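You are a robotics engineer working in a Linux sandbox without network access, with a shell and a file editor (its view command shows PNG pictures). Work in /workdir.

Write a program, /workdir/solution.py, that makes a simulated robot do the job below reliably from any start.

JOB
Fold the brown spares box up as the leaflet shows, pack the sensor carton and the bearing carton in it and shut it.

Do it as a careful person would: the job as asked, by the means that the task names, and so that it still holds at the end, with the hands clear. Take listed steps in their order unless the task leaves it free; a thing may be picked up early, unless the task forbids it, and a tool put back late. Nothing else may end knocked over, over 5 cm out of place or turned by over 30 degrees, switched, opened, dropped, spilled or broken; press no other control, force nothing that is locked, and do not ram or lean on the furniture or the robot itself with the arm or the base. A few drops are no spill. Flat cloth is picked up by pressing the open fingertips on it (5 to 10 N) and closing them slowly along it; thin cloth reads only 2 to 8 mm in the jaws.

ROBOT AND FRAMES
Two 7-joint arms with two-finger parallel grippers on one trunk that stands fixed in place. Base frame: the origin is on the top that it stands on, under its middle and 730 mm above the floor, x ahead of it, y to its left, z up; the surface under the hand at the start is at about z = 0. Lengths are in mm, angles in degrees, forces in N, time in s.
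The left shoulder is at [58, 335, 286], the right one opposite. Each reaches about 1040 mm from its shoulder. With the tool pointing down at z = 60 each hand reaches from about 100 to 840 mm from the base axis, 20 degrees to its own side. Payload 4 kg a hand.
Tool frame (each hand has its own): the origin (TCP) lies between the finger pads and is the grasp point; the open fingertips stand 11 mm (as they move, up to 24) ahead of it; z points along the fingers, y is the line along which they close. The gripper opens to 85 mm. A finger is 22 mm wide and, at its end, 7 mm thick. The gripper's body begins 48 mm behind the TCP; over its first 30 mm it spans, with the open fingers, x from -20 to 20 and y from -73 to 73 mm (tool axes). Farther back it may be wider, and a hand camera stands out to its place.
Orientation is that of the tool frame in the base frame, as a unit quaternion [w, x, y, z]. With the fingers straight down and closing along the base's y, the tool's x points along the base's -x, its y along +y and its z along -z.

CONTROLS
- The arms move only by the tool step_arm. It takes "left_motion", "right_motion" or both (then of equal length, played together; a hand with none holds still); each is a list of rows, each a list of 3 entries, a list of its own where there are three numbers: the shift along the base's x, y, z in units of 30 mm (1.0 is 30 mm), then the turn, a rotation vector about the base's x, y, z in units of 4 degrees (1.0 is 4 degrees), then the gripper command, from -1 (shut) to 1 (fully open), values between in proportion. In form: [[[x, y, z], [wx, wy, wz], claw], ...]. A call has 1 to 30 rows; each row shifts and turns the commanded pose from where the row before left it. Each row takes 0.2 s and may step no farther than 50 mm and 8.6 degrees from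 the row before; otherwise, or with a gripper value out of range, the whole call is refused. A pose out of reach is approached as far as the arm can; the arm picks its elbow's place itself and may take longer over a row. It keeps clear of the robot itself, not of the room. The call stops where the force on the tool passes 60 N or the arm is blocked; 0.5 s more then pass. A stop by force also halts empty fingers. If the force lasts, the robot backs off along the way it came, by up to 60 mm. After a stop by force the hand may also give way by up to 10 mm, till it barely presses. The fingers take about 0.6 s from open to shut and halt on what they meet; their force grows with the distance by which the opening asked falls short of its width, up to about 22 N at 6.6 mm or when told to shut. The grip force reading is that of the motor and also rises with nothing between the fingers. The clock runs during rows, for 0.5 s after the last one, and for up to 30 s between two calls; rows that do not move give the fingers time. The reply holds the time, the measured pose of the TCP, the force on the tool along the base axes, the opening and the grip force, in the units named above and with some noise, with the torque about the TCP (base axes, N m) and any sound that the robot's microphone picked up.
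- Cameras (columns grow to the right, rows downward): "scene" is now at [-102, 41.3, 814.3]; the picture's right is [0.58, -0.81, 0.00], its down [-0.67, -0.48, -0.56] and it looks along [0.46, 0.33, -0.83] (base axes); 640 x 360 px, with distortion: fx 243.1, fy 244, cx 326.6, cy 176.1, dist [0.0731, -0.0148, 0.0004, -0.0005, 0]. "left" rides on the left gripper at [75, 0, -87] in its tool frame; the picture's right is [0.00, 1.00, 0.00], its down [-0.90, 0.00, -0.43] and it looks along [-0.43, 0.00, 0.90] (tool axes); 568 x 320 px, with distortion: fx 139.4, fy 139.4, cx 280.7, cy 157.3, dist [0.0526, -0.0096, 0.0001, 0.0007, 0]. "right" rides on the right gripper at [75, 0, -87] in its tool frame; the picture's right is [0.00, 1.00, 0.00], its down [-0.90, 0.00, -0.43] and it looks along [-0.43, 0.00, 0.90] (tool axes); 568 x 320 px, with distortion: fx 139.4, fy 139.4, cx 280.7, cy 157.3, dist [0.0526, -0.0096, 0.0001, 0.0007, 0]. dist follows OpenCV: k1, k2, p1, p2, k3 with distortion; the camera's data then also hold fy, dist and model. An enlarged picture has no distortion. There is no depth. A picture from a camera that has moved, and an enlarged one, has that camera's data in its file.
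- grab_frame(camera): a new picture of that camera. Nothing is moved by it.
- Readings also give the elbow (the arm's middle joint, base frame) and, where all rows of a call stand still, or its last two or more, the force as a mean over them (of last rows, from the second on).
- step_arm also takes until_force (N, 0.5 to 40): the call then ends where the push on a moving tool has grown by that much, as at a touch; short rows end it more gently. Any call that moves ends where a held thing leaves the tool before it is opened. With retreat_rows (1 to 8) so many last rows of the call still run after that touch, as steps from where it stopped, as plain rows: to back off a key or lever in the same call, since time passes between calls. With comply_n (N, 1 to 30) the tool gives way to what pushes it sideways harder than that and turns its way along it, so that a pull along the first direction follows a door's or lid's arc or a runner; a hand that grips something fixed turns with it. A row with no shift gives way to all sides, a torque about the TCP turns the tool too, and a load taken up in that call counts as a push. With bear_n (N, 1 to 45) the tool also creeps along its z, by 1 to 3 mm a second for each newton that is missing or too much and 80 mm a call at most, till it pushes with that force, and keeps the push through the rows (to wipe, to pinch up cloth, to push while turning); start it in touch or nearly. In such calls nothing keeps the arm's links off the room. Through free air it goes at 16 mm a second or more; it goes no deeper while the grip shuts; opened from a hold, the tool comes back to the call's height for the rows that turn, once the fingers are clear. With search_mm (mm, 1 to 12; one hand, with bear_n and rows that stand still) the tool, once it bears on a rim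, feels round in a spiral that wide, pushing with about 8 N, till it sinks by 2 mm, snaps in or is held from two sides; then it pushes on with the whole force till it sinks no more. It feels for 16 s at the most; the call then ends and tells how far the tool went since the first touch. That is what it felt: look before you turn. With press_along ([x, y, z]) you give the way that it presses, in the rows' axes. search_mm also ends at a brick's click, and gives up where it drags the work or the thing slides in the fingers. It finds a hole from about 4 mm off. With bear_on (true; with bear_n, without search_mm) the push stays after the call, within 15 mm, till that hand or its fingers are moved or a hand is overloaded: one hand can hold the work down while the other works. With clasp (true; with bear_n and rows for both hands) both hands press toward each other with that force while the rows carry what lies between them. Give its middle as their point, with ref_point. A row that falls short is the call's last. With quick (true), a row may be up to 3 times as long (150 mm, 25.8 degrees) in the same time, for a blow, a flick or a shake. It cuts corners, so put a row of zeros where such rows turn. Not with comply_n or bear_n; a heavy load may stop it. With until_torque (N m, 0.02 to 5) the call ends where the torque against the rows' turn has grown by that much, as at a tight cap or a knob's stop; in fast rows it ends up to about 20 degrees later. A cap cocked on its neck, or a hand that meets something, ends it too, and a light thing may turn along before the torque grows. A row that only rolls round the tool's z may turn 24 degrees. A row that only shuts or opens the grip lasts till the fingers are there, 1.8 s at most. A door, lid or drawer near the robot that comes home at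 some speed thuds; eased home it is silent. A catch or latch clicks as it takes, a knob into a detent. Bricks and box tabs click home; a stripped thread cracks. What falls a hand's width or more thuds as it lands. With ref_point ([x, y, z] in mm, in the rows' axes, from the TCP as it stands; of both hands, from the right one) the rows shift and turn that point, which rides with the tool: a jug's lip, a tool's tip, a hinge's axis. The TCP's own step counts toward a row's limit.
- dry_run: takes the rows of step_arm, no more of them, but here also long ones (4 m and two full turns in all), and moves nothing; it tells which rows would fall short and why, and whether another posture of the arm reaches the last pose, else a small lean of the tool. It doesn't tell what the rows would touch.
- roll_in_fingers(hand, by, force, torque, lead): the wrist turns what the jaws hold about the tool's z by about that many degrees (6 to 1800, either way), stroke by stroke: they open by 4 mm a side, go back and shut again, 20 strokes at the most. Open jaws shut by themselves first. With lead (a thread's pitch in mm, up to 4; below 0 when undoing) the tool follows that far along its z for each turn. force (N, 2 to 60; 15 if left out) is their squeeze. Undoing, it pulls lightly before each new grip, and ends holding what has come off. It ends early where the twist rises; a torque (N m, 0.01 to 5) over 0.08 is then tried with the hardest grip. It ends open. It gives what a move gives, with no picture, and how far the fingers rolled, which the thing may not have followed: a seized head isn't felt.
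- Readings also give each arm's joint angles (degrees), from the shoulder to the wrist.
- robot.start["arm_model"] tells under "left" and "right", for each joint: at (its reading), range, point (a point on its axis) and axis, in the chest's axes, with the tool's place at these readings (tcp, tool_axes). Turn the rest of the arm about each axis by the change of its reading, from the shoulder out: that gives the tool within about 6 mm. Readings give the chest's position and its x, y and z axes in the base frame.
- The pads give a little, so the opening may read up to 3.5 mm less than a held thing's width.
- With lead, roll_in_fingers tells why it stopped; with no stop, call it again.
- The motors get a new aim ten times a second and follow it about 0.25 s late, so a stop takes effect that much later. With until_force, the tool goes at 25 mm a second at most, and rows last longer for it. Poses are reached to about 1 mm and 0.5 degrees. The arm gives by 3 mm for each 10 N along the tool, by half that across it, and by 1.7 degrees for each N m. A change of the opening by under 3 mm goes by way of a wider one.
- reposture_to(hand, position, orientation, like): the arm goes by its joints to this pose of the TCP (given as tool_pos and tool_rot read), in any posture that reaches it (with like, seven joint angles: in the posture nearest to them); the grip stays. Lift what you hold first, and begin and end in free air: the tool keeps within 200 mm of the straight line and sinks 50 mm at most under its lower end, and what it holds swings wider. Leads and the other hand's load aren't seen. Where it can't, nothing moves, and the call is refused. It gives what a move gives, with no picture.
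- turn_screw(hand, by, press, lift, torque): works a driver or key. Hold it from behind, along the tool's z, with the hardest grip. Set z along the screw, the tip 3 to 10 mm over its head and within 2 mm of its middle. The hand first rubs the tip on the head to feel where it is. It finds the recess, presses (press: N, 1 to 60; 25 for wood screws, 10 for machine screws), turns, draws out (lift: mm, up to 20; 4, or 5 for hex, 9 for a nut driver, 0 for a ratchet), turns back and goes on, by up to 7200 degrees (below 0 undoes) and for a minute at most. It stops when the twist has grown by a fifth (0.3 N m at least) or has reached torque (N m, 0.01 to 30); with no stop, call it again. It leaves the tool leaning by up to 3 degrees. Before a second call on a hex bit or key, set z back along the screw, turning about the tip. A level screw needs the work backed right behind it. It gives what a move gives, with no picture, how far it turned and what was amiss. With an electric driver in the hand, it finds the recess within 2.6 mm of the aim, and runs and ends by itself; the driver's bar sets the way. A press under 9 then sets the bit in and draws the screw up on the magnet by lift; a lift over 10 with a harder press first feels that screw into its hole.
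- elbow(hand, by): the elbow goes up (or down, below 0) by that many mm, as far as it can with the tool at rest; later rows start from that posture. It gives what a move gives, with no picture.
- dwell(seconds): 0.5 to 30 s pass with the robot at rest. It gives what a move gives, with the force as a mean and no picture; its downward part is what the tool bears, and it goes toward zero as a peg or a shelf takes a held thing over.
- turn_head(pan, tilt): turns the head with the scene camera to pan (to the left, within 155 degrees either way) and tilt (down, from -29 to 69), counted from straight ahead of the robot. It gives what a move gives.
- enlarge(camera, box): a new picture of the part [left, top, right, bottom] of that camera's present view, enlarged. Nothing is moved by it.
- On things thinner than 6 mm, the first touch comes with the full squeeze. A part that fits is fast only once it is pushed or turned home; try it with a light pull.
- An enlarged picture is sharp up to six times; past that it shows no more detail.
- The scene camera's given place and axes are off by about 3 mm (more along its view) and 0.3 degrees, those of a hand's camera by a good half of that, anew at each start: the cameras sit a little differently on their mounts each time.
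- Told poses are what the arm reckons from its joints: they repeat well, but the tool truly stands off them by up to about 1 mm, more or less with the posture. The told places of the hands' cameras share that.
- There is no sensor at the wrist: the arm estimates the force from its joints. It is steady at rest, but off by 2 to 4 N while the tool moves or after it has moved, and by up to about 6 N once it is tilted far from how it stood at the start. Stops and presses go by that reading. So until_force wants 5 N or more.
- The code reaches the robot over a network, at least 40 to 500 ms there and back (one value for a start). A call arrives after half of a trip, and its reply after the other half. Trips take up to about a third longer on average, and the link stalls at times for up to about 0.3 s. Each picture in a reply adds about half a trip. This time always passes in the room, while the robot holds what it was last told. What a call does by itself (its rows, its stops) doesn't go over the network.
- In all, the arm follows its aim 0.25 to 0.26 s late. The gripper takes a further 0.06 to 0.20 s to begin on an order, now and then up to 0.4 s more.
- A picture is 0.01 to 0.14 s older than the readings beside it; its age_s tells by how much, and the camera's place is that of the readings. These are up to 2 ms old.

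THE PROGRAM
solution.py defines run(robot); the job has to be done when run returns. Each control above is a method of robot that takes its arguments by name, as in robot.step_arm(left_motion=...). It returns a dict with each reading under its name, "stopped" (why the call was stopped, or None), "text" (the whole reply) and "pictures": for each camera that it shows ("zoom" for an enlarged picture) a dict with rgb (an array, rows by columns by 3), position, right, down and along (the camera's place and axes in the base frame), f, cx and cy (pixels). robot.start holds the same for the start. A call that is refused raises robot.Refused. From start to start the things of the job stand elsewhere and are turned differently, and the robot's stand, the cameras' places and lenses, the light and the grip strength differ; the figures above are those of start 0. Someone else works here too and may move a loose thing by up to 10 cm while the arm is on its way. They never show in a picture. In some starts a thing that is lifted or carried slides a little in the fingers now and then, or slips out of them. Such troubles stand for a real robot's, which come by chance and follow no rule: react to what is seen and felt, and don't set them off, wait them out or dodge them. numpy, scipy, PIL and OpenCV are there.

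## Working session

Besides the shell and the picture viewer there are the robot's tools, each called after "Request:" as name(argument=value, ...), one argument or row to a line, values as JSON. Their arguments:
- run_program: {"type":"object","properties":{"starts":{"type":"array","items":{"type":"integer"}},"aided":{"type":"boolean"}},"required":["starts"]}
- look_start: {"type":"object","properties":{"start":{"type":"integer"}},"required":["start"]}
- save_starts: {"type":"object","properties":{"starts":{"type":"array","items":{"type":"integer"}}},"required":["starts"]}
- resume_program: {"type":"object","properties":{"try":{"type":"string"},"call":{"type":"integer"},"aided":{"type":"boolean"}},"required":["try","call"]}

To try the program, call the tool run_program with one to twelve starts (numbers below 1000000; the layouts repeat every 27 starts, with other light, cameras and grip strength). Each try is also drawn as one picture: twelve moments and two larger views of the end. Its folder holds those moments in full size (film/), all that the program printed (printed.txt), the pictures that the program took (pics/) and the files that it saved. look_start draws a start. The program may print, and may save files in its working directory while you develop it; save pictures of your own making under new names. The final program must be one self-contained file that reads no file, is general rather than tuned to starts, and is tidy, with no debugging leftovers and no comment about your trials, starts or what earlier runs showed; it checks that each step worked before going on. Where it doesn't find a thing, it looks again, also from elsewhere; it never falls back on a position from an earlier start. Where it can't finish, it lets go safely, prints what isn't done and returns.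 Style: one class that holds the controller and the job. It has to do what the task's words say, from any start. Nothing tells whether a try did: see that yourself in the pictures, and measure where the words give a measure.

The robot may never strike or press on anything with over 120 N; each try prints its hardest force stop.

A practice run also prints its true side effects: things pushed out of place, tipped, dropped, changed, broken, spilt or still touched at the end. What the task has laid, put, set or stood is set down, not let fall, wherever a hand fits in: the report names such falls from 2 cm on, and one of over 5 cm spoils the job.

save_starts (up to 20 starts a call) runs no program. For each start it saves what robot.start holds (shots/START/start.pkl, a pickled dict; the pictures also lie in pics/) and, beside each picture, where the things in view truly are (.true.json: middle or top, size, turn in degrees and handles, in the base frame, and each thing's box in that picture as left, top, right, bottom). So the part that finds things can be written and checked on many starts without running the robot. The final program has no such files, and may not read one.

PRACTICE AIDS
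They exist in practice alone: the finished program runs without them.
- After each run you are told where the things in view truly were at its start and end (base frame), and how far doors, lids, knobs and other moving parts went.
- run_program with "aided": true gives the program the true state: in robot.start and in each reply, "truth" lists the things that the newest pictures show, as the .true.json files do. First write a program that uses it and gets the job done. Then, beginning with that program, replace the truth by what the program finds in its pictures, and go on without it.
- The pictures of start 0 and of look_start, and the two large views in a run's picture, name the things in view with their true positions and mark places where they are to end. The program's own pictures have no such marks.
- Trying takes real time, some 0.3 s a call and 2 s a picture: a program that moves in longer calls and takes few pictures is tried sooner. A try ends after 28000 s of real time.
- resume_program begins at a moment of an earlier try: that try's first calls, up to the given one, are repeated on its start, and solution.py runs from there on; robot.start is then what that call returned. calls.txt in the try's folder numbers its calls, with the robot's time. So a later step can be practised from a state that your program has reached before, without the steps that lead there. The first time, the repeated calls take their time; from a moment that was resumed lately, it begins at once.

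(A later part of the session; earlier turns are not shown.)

```bash
cd /workdir && ls && ls dev dev/parts runs | head -100 && wc -l dev/parts/* dev/*.py
```

```text
dev
pics
runs
shots
solution.py
start0
dev:
base.py
build.sh
fake.py
geo.py
hooks.py
job.py
maps.py
mech.py
mech_033.py
off.py
parts
t_start.py
tail.py
vis.py
x_drag.py

dev/parts:
a_geometry.py
b_vision.py
c_job.py

runs:
003_start0
004_start0
005_start0
006_start11
007_start11
008_start11
009_start11
010_start11
011_start11
012_start11
013_start11
014_start11
015_start11
016_start11
017_start11
018_start11
019_start11
020_start11
021_start11
022_start11
023_start11
024_start11
025_start11
026_start11
027_start11
028_start11
029_start11
030_start11
031_start11
032_start11
033_start11
034_start11
034_start15
034_start19
034_start7
035_start7
   165 dev/parts/a_geometry.py
   202 dev/parts/b_vision.py
   718 dev/parts/c_job.py
    64 dev/base.py
    36 dev/fake.py
    50 dev/geo.py
   103 dev/hooks.py
  1085 dev/job.py
    32 dev/maps.py
   236 dev/mech.py
   236 dev/mech_033.py
    21 dev/off.py
    16 dev/t_start.py
     5 dev/tail.py
    15 dev/vis.py
    34 dev/x_drag.py
  3018 total
```

```bash
cd /workdir && cat dev/parts/a_geometry.py dev/parts/b_vision.py
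```

```text
"""Folds the flat spares box, packs the two cartons in it and shuts the lid.

Box frame: the origin is the middle of the base, U runs across the box and V
from its front towards the lid. The box is worked on with its front pointing
away from the robot, so that +U is the left hand's side. Lengths are in mm,
angles in degrees, forces in N. A hinge angle is 0 where the card lies flat.
"""
from types import SimpleNamespace

import cv2
import numpy as np
from scipy.optimize import least_squares
from scipy.spatial.transform import Rotation

U, V, UP = np.eye(3)
HANDS = ('left', 'right')
OTHER = {'left': 'right', 'right': 'left'}
SIGN = {'left': 1, 'right': -1}

# The robot.
SHOULDER = {'left': np.array([60., 330., 285.]), 'right': np.array([60., -330., 285.])}
WRIST_TO_TIP = 334
WRIST_NEAREST, WRIST_FARTHEST = 252, 720    # from the arm's own column and shoulder
COLUMN_CLEARANCE = 135                      # of the right wrist from the left column
CLEAR_OF_MAST = 45                          # least x of the right wrist
OPEN = 85
FINGER_HALF_WIDTH = 11
BENCH = (120, 440, 50, 470)                 # x and y limits of what both hands reach
MAP, MAP_STEP = (80, 640, -100, 800), 4     # limits and grain of the map of the table

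# The cartons: length, width, height, rim colour and place along V in the box.
CARTONS = {'sensor carton': (72, 44, 19, 'blue', -23),
           'bearing carton': (50, 40, 20, 'yellow', 28)}

# The blank. Panel: parent, point on the hinge, way to the free edge, corners.
CARD = 3.0
WALL_TOP = 50.5
PANELS = {
    'base': (None, (0, 0), V, [(-86.3, -66.5), (86.3, -66.5), (86.3, 66.5), (-86.3, 66.5)]),
    'front wall': ('base', (0, -66.5), -V, [(-87, -66.5), (87, -66.5), (87, -114.5), (-87, -114.5)]),
    'wall top': ('front wall', (0, -114.5), -V, [(-82, -114.5), (82, -114.5), (82, -121), (-82, -121)]),
    'inner wall': ('wall top', (0, -121), -V, [(-82, -121), (82, -121), (82, -167), (-82, -167)]),
    'back wall': ('base', (0, 66.5), V, [(-87, 66.5), (87, 66.5), (87, 113.5), (-87, 113.5)]),
    'lid': ('back wall', (0, 113.5), V, [(-82.5, 113.5), (82.5, 113.5), (82.5, 237.5), (-82.5, 237.5)]),
    'flap': ('lid', (0, 238), V, [(-76, 237.5), (76, 237.5), (67, 276.5), (-67, 276.5)]),
}
FRONT_ROLLED = {'front wall': 89.5, 'wall top': 86, 'inner wall': 94}
EAR = np.array([(89.5, 63), (132, 63), (132, 97), (122, 117), (89.5, 117)])
WING = np.array([(82, 119.5), (90, 121), (99, 127), (110, 142), (122, 163), (122, 215), (82, 230)])
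for _hand, _k in SIGN.items():
    PANELS[f'{_hand} side'] = ('base', (86.3 * _k, 0), U * _k,
                               np.array([(86.3, -63), (134, -63), (134, 63), (86.3, 63)]) * (_k, 1))
    PANELS[f'{_hand} front ear'] = (f'{_hand} side', (0, -63), -V, EAR * (_k, -1))
    PANELS[f'{_hand} back ear'] = (f'{_hand} side', (0, 63), V, EAR * (_k, 1))
    PANELS[f'{_hand} wing'] = ('lid', (82 * _k, 0), U * _k, WING * (_k, 1))


# ------------------------------------------------------------------ geometry

def sin(angle):
    return np.sin(np.radians(angle))


def cos(angle):
    return np.cos(np.radians(angle))


def wrap(angle):
    return (angle + 180) % 360 - 180


def azimuth(vector):
    return np.degrees(np.arctan2(vector[1], vector[0]))


def turn(axis, angle):
    """The rotation about a unit axis."""
    return Rotation.from_rotvec(np.multiply(axis, angle), degrees=True).as_matrix()


def place(pose, points):
    """Points of a thing at (x, y, yaw) in the base frame. Several poses give a table of points."""
    x, y, yaw = np.asarray(pose, float).T[..., None] if np.ndim(pose) > 1 else pose
    u, v, z = np.asarray(points, float).T
    across = x + u * cos(yaw) - v * sin(yaw)
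    return np.stack([across, y + u * sin(yaw) + v * cos(yaw), z + 0 * across], -1)


def unplace(pose, points):
    return (points - np.array([pose[0], pose[1], 0])) @ turn(UP, pose[2])


def attitude(camera, lean=(0, 0)):
    """A downward tool with its camera at that azimuth and its wrist leaning that way."""
    return turn(np.cross(UP, [lean[0], lean[1], 0]), 1) @ turn(UP, camera) @ np.diag([1., -1., -1.])


def camera_and_lean(axes):
    """The inverse of attitude()."""
    back = -axes[:, 2]
    level = np.hypot(back[0], back[1])
    lean = back[:2] / max(level, 1e-9) * np.degrees(np.arctan2(level, back[2]))
    return azimuth(turn(np.cross(UP, [*lean, 0]), -1) @ axes[:, 0]), lean


def finger_length(opening):
    """How far the fingertips stand ahead of the TCP."""
    return np.sqrt(57.5 ** 2 - (opening / 2 - 5.5) ** 2) - 33.3


def touching(point, axes, contact=None, opening=None):
    """The goal (TCP, axes, opening) that brings a contact point of the tool, by default its tip, to a point."""
    contact = [0, 0, finger_length(opening or 0)] if contact is None else contact
    return np.asarray(point, float) - axes @ contact, axes, opening


def reachable_lean(hand, tip, lean=(0, 0)):
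    """That lean, changed as far as it takes to keep the wrist within the arm's range."""
    wrist = tip[:2] + WRIST_TO_TIP * np.radians(lean) - SHOULDER[hand][:2]
    radius = np.linalg.norm(wrist)
    missing = np.clip(radius, WRIST_NEAREST + 8, WRIST_FARTHEST - 20) - radius
    return lean + np.degrees(missing / WRIST_TO_TIP) * wrist / radius


def toe(axes, facing):
    """The lowest corner of that broad face of the shut fingers which looks against facing."""
    return [-FINGER_HALF_WIDTH * np.sign(axes[:, 0] @ facing),
            -6 * np.clip(20 * axes[2, 1], -1, 1), finger_length(0)]


def on_lid(u, wall, lid, along, off=CARD / 2):
    """A point on the outside of the lid, that far along it from its hinge."""
    slope = wall + lid
    return np.array([u, 66.5 + 47 * cos(wall) + along * cos(slope) + off * sin(slope),
                     CARD / 2 + 47 * sin(wall) + along * sin(slope) - off * cos(slope)])


def slabs(angles):
    """The corners of every panel in the box frame, as [face, corner, xyz]."""
    frames, result = {None: (np.eye(3), np.zeros(3))}, []
    for name, (parent, hinge, outward, corners) in PANELS.items():
        axes, origin = frames[parent]
        hinge = np.array([*hinge, CARD / 2])
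        bend = turn(np.cross(outward, UP), angles.get(name, 0))
        axes, origin = frames[name] = axes @ bend, origin + axes @ (hinge - bend @ hinge)
        result.append(np.array([[(u, v, z) for u, v in corners] for z in (0, CARD)]) @ axes.T + origin)
    return result


def footprint(angles, margin):
    """Points on the table that ring the box at a margin."""
    plan = np.zeros((800, 800), np.uint8)
    for slab in slabs(angles):
        cv2.fillConvexPoly(plan, cv2.convexHull((slab.reshape(-1, 3)[:, :2] + 400).astype(np.int32)), 1)
    near = cv2.distanceTransform(1 - plan, cv2.DIST_L2, 3) <= margin
    ring = cv2.findContours(near.astype(np.uint8), cv2.RETR_EXTERNAL, cv2.CHAIN_APPROX_NONE)[0][0]
    return np.pad(ring[::14, 0] - 400., ((0, 0), (0, 1)))


def table_grid(x0, x1, y0, y1, step):
    """Points on the table, as [x, y, xyz]."""
    x, y = np.meshgrid(np.arange(x0, x1 + step / 2, step), np.arange(y0, y1 + step / 2, step), indexing='ij')
    return np.stack([x, y, np.zeros_like(x)], -1).astype(float)


# -------------------------------------------------------------------- vision

def project(view, points):
    rays = (points - view.position) @ view.matrix.T
    return rays[..., :2] / np.maximum(rays[..., 2:], 1)


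def back_project(view, pixels, height):
    rays = np.pad(pixels, ((0, 0), (0, 1)), constant_values=1) @ np.linalg.inv(view.matrix).T
    return view.position + rays * (height - view.position[2]) / rays[:, 2:]


def sample(image, pixels):
    """The image at a table of pixel positions, NaN outside it."""
    return cv2.remap(image, pixels.astype(np.float32), None, cv2.INTER_LINEAR, borderValue=np.nan)


def peak(values, width):
    """The most frequent value."""
    bins = np.arange(-1, 2, 0.01)
    counts = np.histogram(values, bins)[0].astype(np.float32)
    return bins[np.argmax(cv2.GaussianBlur(counts[None], (0, 0), width / 0.01))] + 0.005


def make_view(picture, offset=(0, 0, 0), balance=None):
    """An undistorted picture, with maps of its colours relative to the table's and the card's."""
    lens = np.array([[picture['f'], 0, picture['cx'] - 0.5],
                     [0, picture.get('fy', picture['f']), picture['cy'] - 0.5], [0, 0, 1]])
    rgb = cv2.undistort(np.asarray(picture['rgb'], np.float32), lens, picture.get('dist'))
    rgb = cv2.GaussianBlur(rgb, (0, 0), 0.6)
    axes = np.array([picture[key] for key in ('right', 'down', 'along')])
    view = SimpleNamespace(position=picture['position'] + offset @ axes, axes=axes, matrix=lens @ axes)
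    red, green, blue = np.log(rgb + 2).transpose(2, 0, 1)
    unknown = np.where(rgb.max(2) < 0.2 * np.percentile(rgb, 95), np.nan, 0).astype(np.float32)
    warmth, greenness = red - blue + unknown, green - (red + blue) / 2 + unknown
    if balance is None:
        bench = project(view, table_grid(*BENCH, 4))
        warm, tint = sample(warmth, bench), sample(greenness, bench)
        table = peak(warm[warm < np.nanpercentile(warm, 10) + 0.25], 0.02)
        card = peak(np.append(warm[(warm > table + 0.3) & (warm < table + 0.85)], table + 0.55), 0.03)
        balance = table, card, np.nanmedian(tint[abs(warm - table) < 0.1])
    view.balance = table, card, tint = tuple(map(float, balance))
    view.brightness = green + unknown
    view.warmth = (warmth - table) / (card - table)
    view.card = np.clip(np.minimum(view.warmth, (1.9 - view.warmth) / 0.45), 0, 1)
    view.blue = (table - warmth) / 0.3
    view.yellow = (greenness - tint - 0.06 * np.maximum(view.warmth, 0)) / 0.07
    return view


def silhouette(view, pose, angles, scale=1):
    mask = np.zeros(np.multiply(view.card.shape, scale), np.uint8)
    for slab in slabs(angles):
        pixels = (project(view, place(pose, slab.reshape(-1, 3))) + 0.5) * scale - 0.5
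        cv2.fillConvexPoly(mask, cv2.convexHull(np.round(pixels * 8).astype(np.int32)), 1, shift=3)
    return mask.astype(np.float32)


def search_box(views, angles, area, yaws, step):
    """The pose on a grid at which the panels lie on card and the ring round them does not."""
    inside = np.vstack([slab[1].mean(0) + share * (slab[1] - slab[1].mean(0))
                        for slab in slabs(angles) for share in (0.45, 0.85)])
    ring = footprint(angles, 12)
    weights = np.r_[np.full(len(inside), 1 / len(inside)), np.full(len(ring), -1 / len(ring))]
    centres = table_grid(*area, step).reshape(-1, 1, 3)
    best = (-np.inf, None)
    for yaw in yaws:
        points = centres + place((0, 0, yaw), np.vstack([inside, ring]))
        scores = sum(np.nan_to_num(sample(view.card, project(view, points)) - 0.5) for view in views) @ weights
        best = max(best, (scores.max(), (*centres[scores.argmax(), 0, :2], yaw)), key=lambda entry: entry[0])
    return np.array(best[1])


def edge_weights():
    """Rows that mix the panels' corners into points along their edges, and into the edges' directions."""
    flat = slabs({})
    corners = np.eye(sum(slab.size // 3 for slab in flat))
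    points, directions, first = [], [], 0
    for face in (face for slab in flat for face in slab):
        for i, j in enumerate(np.roll(np.arange(len(face)), -1)):
            count = int(np.linalg.norm(face[j] - face[i]) // 7)
            for share in (np.arange(count) + 0.5) / max(count, 1):
                points.append(corners[first + i] * (1 - share) + corners[first + j] * share)
                directions.append(corners[first + j] - corners[first + i])
        first += len(face)
    return np.array(points), np.array(directions)


EDGE_POINTS, EDGE_DIRECTIONS = edge_weights()


def all_corners(pose, angles):
    return place(pose, np.vstack([slab.reshape(-1, 3) for slab in slabs(angles)]))


def match_outline(view, pose, angles, span):
    """Looks for the card's edge up to span pixels to either side of the expected outline."""
    corners = all_corners(pose, angles)
    points = EDGE_POINTS @ corners
    pixels = project(view, points)
    along = project(view, points + 0.01 * EDGE_DIRECTIONS @ corners) - pixels
    normals = along[:, ::-1] * [1, -1] / (np.linalg.norm(along, axis=1, keepdims=True) + 1e-9)
    mask = silhouette(view, pose, angles, 4)
    across = np.array([-3.5, -2, -0.5, 0.5, 2, 3.5])[:, None]
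    covered = sample(mask, (pixels[:, None] + across * normals[:, None] + 0.5) * 4 - 0.5)
    side = covered[:, :3].sum(1) - covered[:, 3:].sum(1)
    normals *= np.sign(side)[:, None]
    steps = np.arange(-span - 2, span + 2.1, 0.25)
    profile = sample(view.card, np.nan_to_num(pixels[:, None] + steps[:, None] * normals[:, None]))
    seen = (abs(side) > 2.7) & np.isfinite(profile[:, abs(steps) <= 2]).all(1)
    windows = np.lib.stride_tricks.sliding_window_view(profile[seen], 17, axis=1)
    drops = np.nan_to_num(windows[..., :6].mean(2) - windows[..., -6:].mean(2))
    window = windows[np.arange(len(drops)), drops.argmax(1)]
    drop = drops.max(1)
    share = (window.mean(1) - window[:, -6:].mean(1)) / np.maximum(drop, 0.1)
    shift = steps[drops.argmax(1) + 8] + (share - 0.5) * 4.25
    found = (drop > 0.4) & np.isfinite(shift)
    return SimpleNamespace(expected=seen.sum(), weights=EDGE_POINTS[seen][found], normals=normals[seen][found],
                           pixels=(pixels[seen] + shift[:, None] * normals[seen])[found], shift=shift[found])


def fit_box(views, pose, angles, loose=(), play=0.01):
    """Fits the pose, the loose hinges and, within its play, the camera's offset to the outline."""
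    start = np.array([*pose, 0, 0, 0, *(angles[name] for name in loose)], float)
    spread = np.array([15, 15, 6, play, play, play] + [4] * len(loose))
    values = start

    def unpack(values):
        moved = [SimpleNamespace(position=view.position + values[3:6] @ view.axes, matrix=view.matrix, card=view.card)
                 for view in views]
        return moved, values[:3], {**angles, **dict(zip(loose, values[6:]))}

    def match_all(span):
        moved, *shape = unpack(values)
        return [match_outline(view, *shape, span) for view in moved]

    def residuals(values):
        moved, *shape = unpack(values)
        corners = all_corners(*shape)
        misses = [((project(view, match.weights @ corners) - match.pixels) * match.normals).sum(1)
                  for view, match in zip(moved, matches)]
        return np.concatenate([*misses, (values - start) / spread])

    def loss(squares):
        """Cauchy's loss for the edges, a plain one for the priors."""
        result = np.array([np.log1p(squares), 1 / (1 + squares), -1 / (1 + squares) ** 2])
        result[0, -len(start):], result[1:, -len(start):] = squares[-len(start):], [[1], [0]]
        return result

    for span in (7, 4, 2):
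        matches = match_all(span)
        values = least_squares(residuals, values, loss=loss, f_scale=span / 3, x_scale=spread, max_nfev=10).x
    matches = match_all(2)
    fitting = sum((abs(match.shift) < 1).sum() for match in matches)
    return SimpleNamespace(pose=values[:3], offset=values[3:6], angles=unpack(values)[2],
                           share=fitting / max(sum(match.expected for match in matches), 40))


def find_table_edge(views):
    """The x of the table's front edge: the nearest long step in colour that runs along y."""
    grid = table_grid(300, MAP[1], *BENCH[2:], 2)
    steps = []
    for view in views:
        pixels = project(view, grid)
        light, warmth = sample(view.brightness, pixels), sample(view.warmth, pixels)
        step = np.hypot(light[4:] - light[:-4], 0.5 * (warmth[4:] - warmth[:-4]))
        steps.append(np.where(np.maximum(warmth[4:], warmth[:-4]) < 0.7, step, np.nan))
    steps = np.ma.masked_invalid(np.hstack(steps))
    profile = np.where(steps.count(1) > 40, np.ma.median(steps, axis=1).filled(0), 0)
    first = np.argmax(profile > 0.4 * profile.max())
    if profile.max() < 4 * np.median(profile):
        return None
    return grid[first + np.argmax(profile[first:first + 6]) + 2, 0, 0]


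def map_room(views, edge):
    """The distance of each cell of the table from the nearest coloured thing, negative inside one."""
    grid = table_grid(*MAP, MAP_STEP)
    taken = np.zeros(grid.shape[:2], np.float32)
    for view in views:
        colour = np.maximum.reduce([view.warmth / 1.9, view.blue, view.yellow])
        taken[(sample(colour, project(view, grid)) > 1) & (grid[..., 0] < edge)] = 1
    taken = (cv2.GaussianBlur(taken, (0, 0), 1.5) > 0.3).astype(np.uint8)
    return MAP_STEP * (cv2.distanceTransform(1 - taken, cv2.DIST_L2, 5) - cv2.distanceTransform(taken, cv2.DIST_L2, 5))


def find_carton(view, name, floor=0):
    """The patch of the carton's colour that comes nearest to its size, or None."""
    length, width, height, colour, _ = CARTONS[name]
    strength = cv2.resize(np.nan_to_num(getattr(view, colour)), None, fx=3, fy=3)
    found = []
    for level in (0.5, 0.8, 1.2, 1.7, 2.3):
        mask = cv2.morphologyEx((strength > level).astype(np.uint8), cv2.MORPH_CLOSE, np.ones((9, 9), np.uint8))
        for contour in cv2.findContours(mask, cv2.RETR_LIST, cv2.CHAIN_APPROX_SIMPLE)[0]:
            top = back_project(view, (cv2.convexHull(contour)[:, 0] - 1) / 3, floor + height)
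            (x, y), sides, yaw = cv2.minAreaRect(top[:, :2].astype(np.float32))
            misfit = abs(max(sides) - length) + abs(min(sides) - width)
            if min(sides) > 0.6 * width and misfit < 45 and 0 < x < MAP[1] and MAP[2] < y < MAP[3]:
                found.append(SimpleNamespace(pose=np.array([x, y, yaw + 90 * (sides[1] > sides[0])]), misfit=misfit))
    return min(found, key=lambda carton: carton.misfit, default=None)
```

```bash
cd /workdir && sed -n 1,380p dev/parts/c_job.py
```

```text
class BoxPacker:
    """The controller of the two arms and the job. A goal is (TCP, tool axes, opening); None keeps a part."""

    def __init__(self, robot):
        self.robot = robot
        self.reading = robot.start
        self.aim = {hand: self.measured(hand) for hand in HANDS}
        self.opening = {hand: float(np.clip(self.reading[f'{hand}_gripper_width'], 0, OPEN)) for hand in HANDS}
        self.pressing = None            # the hand that bears on the box
        self.carrying = None            # the carton in the left hand
        self.heard = ''
        self.camera_offset = {name: np.zeros(3) for name in (*HANDS, 'scene')}
        self.box = None                 # x, y, yaw
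        self.angles = {name: 0.0 for name in PANELS}
        self.table_edge = None
        self.room = None

    def run(self):
        steps = [('lay the blank straight', self.lay_blank),
                 ('fold the sides up', self.fold_sides),
                 ('fold the front ears in', self.fold_front_ears),
                 ('roll the front wall in', self.fold_front),
                 ('fold the back ears in', self.fold_back_ears),
                 ('crease the wings and the flap', self.crease_lid),
                 ('raise the back wall', self.raise_back_wall),
                 *((f'pack the {name}', lambda name=name: self.pack(name)) for name in CARTONS),
                 ('shut the lid', self.shut)]
        for index, (_, step) in enumerate(steps):
            try:
                step()
            except (RuntimeError, self.robot.Refused) as trouble:
                self.let_go()
                print(f'Stopped: {trouble}. Not done: {", ".join(name for name, _ in steps[index:])}.')
                return
        print('The box is folded, packed and shut.')

    # ------------------------------------------------------------ controller

    def call(self, control, **arguments):
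        reply = getattr(self.robot, control)(**arguments)
        if 'left_tool_pos' in reply:
            self.reading = reply
        self.heard += ''.join(line for line in reply['text'].splitlines() if line.startswith('heard'))
        return reply

    def measured(self, hand):
        w, x, y, z = self.reading[f'{hand}_tool_rot']
        return np.array(self.reading[f'{hand}_tool_pos']), Rotation.from_quat([x, y, z, w]).as_matrix()

    def width(self, hand):
        return self.reading[f'{hand}_gripper_width']

    def force(self, hand):
        """The force on the tool along the box's axes."""
        return np.array(self.reading[f'{hand}_force']) @ turn(UP, self.box[2])

    def tip(self, hand, contact):
        """Where a point of the tool is in the box frame."""
        position, axes = self.measured(hand)
        return unplace(self.box, position + axes @ contact)

    def at(self, point, axes, contact=None, opening=None):
        """As touching(), with the point and the axes in the box frame."""
        return touching(place(self.box, point), turn(UP, self.box[2]) @ axes, contact, opening)

    def still_row(self, hand):
        return [[0, 0, 0], [0, 0, 0], float(2 * self.opening[hand] / OPEN - 1)]

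    def rows(self, hand, path, step, twist):
        rows = []
        for position, axes, opening in path:
            old_position, old_axes = self.aim[hand]
            position = old_position if position is None else position
            axes = old_axes if axes is None else axes
            self.aim[hand] = position, axes
            if opening is not None:
                self.opening[hand] = opening
            shift = position - old_position
            spin = Rotation.from_matrix(axes @ old_axes.T).as_rotvec(degrees=True)
            count = int(np.ceil(max(1, np.linalg.norm(shift) / step, np.linalg.norm(spin) / twist)))
            rows += [[(shift / count / 30).tolist(), (spin / count / 4).tolist(), self.still_row(hand)[2]]] * count
        return rows

    def move(self, paths, step=45, twist=8.3, **options):
        """Plays the hands' paths together, step mm and twist degrees a row at most. False if cut short."""
        rows = {hand: self.rows(hand, path, step, twist) for hand, path in paths.items()}
        count = max(map(len, rows.values()))
        for hand in rows:
            rows[hand] += [self.still_row(hand)] * (count - len(rows[hand]))
        for first in range(0, count, 30):
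            reply = self.call('step_arm', **{f'{hand}_motion': rows[hand][first:first + 30] for hand in rows}, **options)
            if reply['stopped'] or 'is now the measured one' in reply['text'] or 'out of reach' in reply['text']:
                self.aim.update({hand: self.measured(hand) for hand in rows})
                return False
        return True

    def go(self, hand, *path, **options):
        return self.move({hand: path}, **options)

    def shift(self, hand, by, **options):
        """Moves the hand along the box's axes."""
        return self.go(hand, (self.aim[hand][0] + turn(UP, self.box[2]) @ by, None, None), **options)

    def grip(self, hand, opening):
        self.go(hand, *[(None, None, opening)] * 4)

    def wait(self, seconds):
        self.call('dwell', seconds=seconds)

    def route(self, hand, goal, height):
        """Up to a height, across, and down to the goal, never turning the camera past the arm's own column."""
        (start, start_axes), (end, end_axes, opening) = self.aim[hand], goal
        ends = []
        for position, axes in ((start, start_axes), (end, end_axes)):
            outward = azimuth(position - SHOULDER[hand])
            camera, lean = camera_and_lean(axes)
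            ends.append(np.array([*position[:2], max(position[2], height), outward + wrap(camera - outward), *lean]))
        change = ends[1] - ends[0]
        count = int(np.ceil(max(1, np.linalg.norm(change[:3]) / 44, np.linalg.norm(change[3:]) / 8)))
        across = [(way[:3], attitude(way[3], way[4:]), opening) for way in np.linspace(*ends, count + 1)[1:]]
        return [(ends[0][:3], None, None)] * int(start[2] < height) + across + [goal] * int(end[2] < height)

    def travel(self, goals, height=100):
        """Takes the hands through free air to their goals."""
        if self.pressing in goals:
            self.release()
        for _ in range(3):
            if self.move({hand: self.route(hand, goal, height) for hand, goal in goals.items()}):
                return
        raise RuntimeError(f'the {" and the ".join(goals)} hand could not get to its place')

    def bear(self, hand, force):
        """Presses down and keeps the push up while the other hand works."""
        self.call('step_arm', **{f'{hand}_motion': [self.still_row(hand)] * 3},
                  bear_n=force, bear_on=True, press_along=[0, 0, -1])
        self.pressing = hand

    def release(self, by=(0, 0, 44)):
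        hand, self.pressing = self.pressing, None
        self.aim[hand] = self.measured(hand)
        self.shift(hand, by)
        self.aim[hand] = self.measured(hand)

    def let_go(self):
        """Sets down what is held and takes both hands up."""
        try:
            if self.carrying:
                self.shift('left', [0, 0, -self.aim['left'][0][2]], step=5, until_force=7)
            for hand in HANDS:
                self.aim[hand] = self.measured(hand)
                if self.width(hand) > 1.5:
                    self.grip(hand, min(OPEN, self.width(hand) + 15))
                self.go(hand, (self.aim[hand][0] + 100 * UP, None, None), step=20)
        except self.robot.Refused:
            print('The hands could not be taken clear.')

    # --------------------------------------------------------------- looking

    def view(self, camera):
        picture = self.call('grab_frame', camera=camera)['pictures'][camera]
        return make_view(picture, self.camera_offset[camera])

    def close_view(self, camera, point, radius):
        """An enlarged view of what lies within a radius of a point."""
        whole = self.view(camera)
        half = radius * np.linalg.norm(np.cross(whole.matrix[0], whole.axes[2])) / np.linalg.norm(point - whole.position)
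        frame = np.clip(project(whole, point) + [[-half], [half]], 0, whole.card.shape[::-1])
        picture = self.call('enlarge', camera=camera, box=frame.astype(int).ravel().tolist())['pictures']['zoom']
        return make_view(picture, self.camera_offset[camera], whole.balance)

    def fit(self, views, guesses=({},)):
        """Takes the guess at the hinges that best explains the views, then measures the box. False if it isn't there."""
        def agreement(angles):
            return sum(np.nansum(silhouette(view, self.box, angles) * (view.card - 0.5)) for view in views)

        angles = max(({**self.angles, **guess} for guess in guesses), key=agreement)
        loose = [name for name, angle in angles.items() if angle and name not in FRONT_ROLLED]
        result = fit_box(views, self.box, angles, loose)
        if result.share < 0.5:
            return None
        self.box, self.angles = result.pose, angles
        return result

    def search(self, views, area, yaws, guesses=({},)):
        """Looks for the box all over an area."""
        last = self.box
        x, y, yaw = search_box(views, self.angles, area, yaws, 12)
        self.box = search_box(views, self.angles, (x - 12, x + 12, y - 12, y + 12), yaw + np.arange(-6, 7, 1.5), 3)
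        result = self.fit(views, guesses)
        if not result:
            self.box = last
        return result

    def look(self, hand, guesses=({},), height=150):
        """Measures the box from that hand's side. The hand ends out of the other one's way."""
        for u, v, rise in ((0, 0, 0), (25, -50, 50), (10, 20, 100)):
            spot = [SIGN[hand] * (145 + u) - 45, self.box[0] - 335 + v, height + rise]
            self.travel({hand: self.at(spot, attitude(0), [0, 0, 0], 0)}, height)
            views = [self.view(hand)]
            x, y, yaw = self.box
            result = self.fit(views, guesses) or self.search(
                views, (x - 132, x + 132, y - 132, y + 132), yaw + np.arange(-36, 37, 6), guesses)
            if result:
                return result
        raise RuntimeError('the box is not where it should be, or not in the shape it should have')

    def survey(self):
        """Finds the flat blank, the table's edge and the things to keep away from."""
        for x, height in ((330, 260), (380, 320), (300, 360)):
            self.travel({'left': (np.array([x, 525., height]), attitude(90), 0),
                         'right': (np.array([x, 205., height]), attitude(90), 0)}, 150)
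            views = [self.view(hand) for hand in HANDS]
            self.table_edge = self.table_edge or find_table_edge(views)
            if self.table_edge and (self.box is not None and self.fit(views)
                                    or self.search(views, (120, 520, 20, 580), np.arange(0, 360, 6))):
                self.room = map_room(views, self.table_edge)
                return
        raise RuntimeError('the flat blank or the edge of the table is not to be seen')

    def calibrate(self, hand):
        """Finds how the hand's camera sits on its mount, from two views of the blank a quarter turn apart."""
        views = []
        for camera in (-90, 0):
            self.travel({hand: self.at([0, 10, 150], attitude(camera), [0, 0, 0], 0)})
            views.append(self.view(hand))
        result = fit_box(views, self.box, self.angles, play=3)
        if result.share > 0.5:
            self.camera_offset[hand] += result.offset
        self.look(hand)

    # -------------------------------------------------------- moving the box

    def crowding(self, poses, outline, margin):
        """For each pose, how badly the outline runs into other things."""
        cells = (place(poses, outline)[..., 1::-1] - [MAP[2], MAP[0]]) / MAP_STEP
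        return (np.fmax(0, margin - sample(self.room, cells)) ** 2).sum(1) / 100

    def best_place(self, usual, x_range, wrists):
        """The pose nearest to the usual one with room all round and the wrists' extreme places within reach."""
        poses = np.stack(np.meshgrid(np.arange(x_range[0], x_range[1] + 1, 5), usual[1] + np.arange(-120, 121, 5),
                                     usual[2] + np.arange(-12, 16, 3)), -1).reshape(-1, 3)
        cost = (((poses - usual) / [30, 30, 6]) ** 2).sum(1) + self.crowding(poses, footprint(self.angles, 0), 30)
        for hand, point in wrists:
            wrist = place(poses, [[*point, 0]])[:, 0, :2]
            radius = {name: np.linalg.norm(wrist - SHOULDER[name][:2], axis=1) for name in HANDS}
            lacks = [WRIST_NEAREST - radius[hand], radius[hand] - WRIST_FARTHEST,
                     COLUMN_CLEARANCE - radius[OTHER[hand]], CLEAR_OF_MAST - wrist[:, 0]]
            cost += (np.maximum(0, lacks) ** 2).sum(0)
        return poses[cost.argmin()]

    def plan_drag(self, goal):
        """Poses along a curve to the goal that sweeps the blank past the other things."""
        share = np.linspace(0, 1, 25)[:, None]
        straight = self.box + share * [*(goal - self.box)[:2], wrap(goal[2] - self.box[2])]
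        outline = footprint(self.angles, 0)

        def cost(poses):
            overhang = np.maximum(0, poses[:, 0] + 65 - self.table_edge).sum()
            return self.crowding(poses, outline, 12).sum() + 10 * overhang + abs(poses - straight).max() / 10

        return min((straight + 4 * share * (1 - share) * bulge
                    for bulge in table_grid(-60, 60, -75, 75, 15).reshape(-1, 3)), key=cost)

    def drag(self, poses):
        """Slides the blank under two fingertips, through up to 50 degrees of the way."""
        poses = poses[abs(poses[:, 2] - poses[0, 2]) <= 50]
        across = turn(UP, -poses[:, 2].mean()) @ V * 100
        paths = {}
        for hand, sign in SIGN.items():
            paths[hand] = []
            for point in place(poses, [sign * across])[:, 0]:
                axes = attitude(90, reachable_lean(hand, point, [0, 12 * sign]))
                corner = FINGER_HALF_WIDTH * abs(axes[2, 0]) + 6 * abs(axes[2, 1])
                paths[hand].append(touching(point + UP * (CARD + corner - 3), axes, opening=0))

        def over(index, height):
            return {hand: [(path[index][0] + height * UP, path[index][1], 0)] for hand, path in paths.items()}

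        self.travel({hand: path[0] for hand, path in over(0, 70).items()})
        if not self.fit([self.view(hand) for hand in HANDS]) or np.linalg.norm(self.box - poses[0]) > 12:
            return
        if self.move(over(0, 8), step=15) and self.move(over(0, 0), step=4):
            spacing = np.linalg.norm(paths['left'][1][0] - paths['left'][0][0])
            every = int(np.clip(8 // (spacing + 0.1), 1, 6))
            self.move({hand: path[every:-1:every] + path[-1:] for hand, path in paths.items()})
            self.box = poses[-1]
        self.move({hand: [(self.aim[hand][0] + 40 * UP, None, None)] for hand in HANDS}, step=20)

    def lay_blank(self):
        """Brings the blank between the arms, with its front panels jutting over the table's edge."""
        for _ in range(9):
            self.survey()
            x = max(350, self.table_edge - 137)
            goal = self.best_place((x, 250, 90), (x, x), [('left', (10, -346))])
            if abs(self.box[0] - goal[0]) < 6 and abs(self.box[1] - goal[1]) < 10 and abs(wrap(self.box[2] - goal[2])) < 4:
                self.box[2] = wrap(self.box[2])
                self.look('right')
                self.calibrate('left')
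                self.calibrate('right')
                return
            self.drag(self.plan_drag(goal))
        raise RuntimeError('the blank does not follow the fingers')

    def hold(self, hand, u, v, lean=None, camera=0):
        """Pins the box down with one fingertip. The other hand measures it before and after."""
        axes = attitude(camera, (20 * SIGN[hand], 0) if lean is None else lean)
        for _ in range(3):
            self.look(OTHER[hand])
            self.travel({hand: self.at([u, v, 12], axes, opening=0)})
            self.bear(hand, 28)
            self.look(OTHER[hand])
            if np.linalg.norm(self.tip(hand, [0, 0, finger_length(0)]) - [u, v, 5]) < 10:
                return
            self.release()
        raise RuntimeError('the box could not be pinned down')

    def pinch(self, u=20):
        """Takes the front wall between the left fingers. False unless it is as thick as a rolled wall."""
        self.travel({'left': self.at([u, -63, 28], attitude(0, (10, 0)), opening=30)}, 90)
        self.grip('left', 0)
        self.box[:2] += (turn(UP, self.box[2]) @ V)[:2] * (self.tip('left', [0, 0, 0])[1] + 63)
        return 7 < self.width('left') < 12.5

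    def unpinch(self):
        self.grip('left', 30)
        self.shift('left', [0, 0, 44])

    def slide_to(self, goal):
        """Slides the box by its front wall, which the left hand keeps hold of."""
        self.look('right')
        for _ in range(3):
            self.look('left')
            if self.pinch():
                position, axes = self.aim['left']
                end = place(goal, unplace(self.box, position)), turn(UP, goal[2] - self.box[2]) @ axes, None
                if self.go('left', end, step=10, twist=3):
                    self.box = np.array(goal, float)
                    self.look('right')
                    if np.linalg.norm(self.box - goal) < 6:
                        return
            self.unpinch()
        raise RuntimeError('the box could not be moved by its front wall')

    # --------------------------------------------------------------- folding

    def bite(self, hand, hinge, outward, length, axes):
        """Lifts a flat panel by the friction of a finger on its edge. Gives how far out the edge was felt."""
        contact = toe(axes, outward)

        def on_table(distance, height=-1.2):
            return self.at(hinge + outward * distance + UP * height, axes, contact, 0)

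        self.travel({hand: on_table(length + 9, 8)})
        for deeper in range(3):
            self.go(hand, on_table(length + 8), on_table(length + 2), on_table(length - 7 - deeper), step=4)
            felt = (self.tip(hand, contact) - hinge) @ outward + CARD / 2 - length
            self.go(hand, *[on_table(felt + length * cos(angle) - 8.5 - deeper + angle / 12, length * sin(angle) - 1.2)
                            for angle in (*np.arange(0, 20, 1.5), *np.arange(20, 36, 3))], step=5)
            lifted = self.force(hand) @ outward > 3.5
            if lifted:
                self.wait(1)
            self.shift(hand, outward * (length * (1 - cos(35)) + 10), step=15)
            if lifted:
                return felt
            self.go(hand, on_table(length + 9, 8))
        return None

    def sweep(self, hand, hinge, outward, length, axes, end):
        """Pushes a lifted panel over to an angle and holds it there till the crease has set."""
        contact = toe(axes, outward)

        def ray(angle):
            return outward * cos(angle) + UP * sin(angle)

        def behind(angle):
            lean = np.interp(angle, [25, 80], [0, 20])
            overlap = np.interp(angle, [45, 90, 110, 140], [length * sin(12), length / 3, length / 3, 9])
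            point = (hinge + UP * CARD / 2 + length * ray(angle) + CARD / 2 * ray(angle - 90)
                     - overlap * ray(max(angle, 90 - lean)) - outward * np.interp(angle, [12, 60], [3.5, 0]))
            return self.at(point, turn(np.cross(UP, outward), lean) @ axes, contact)
```

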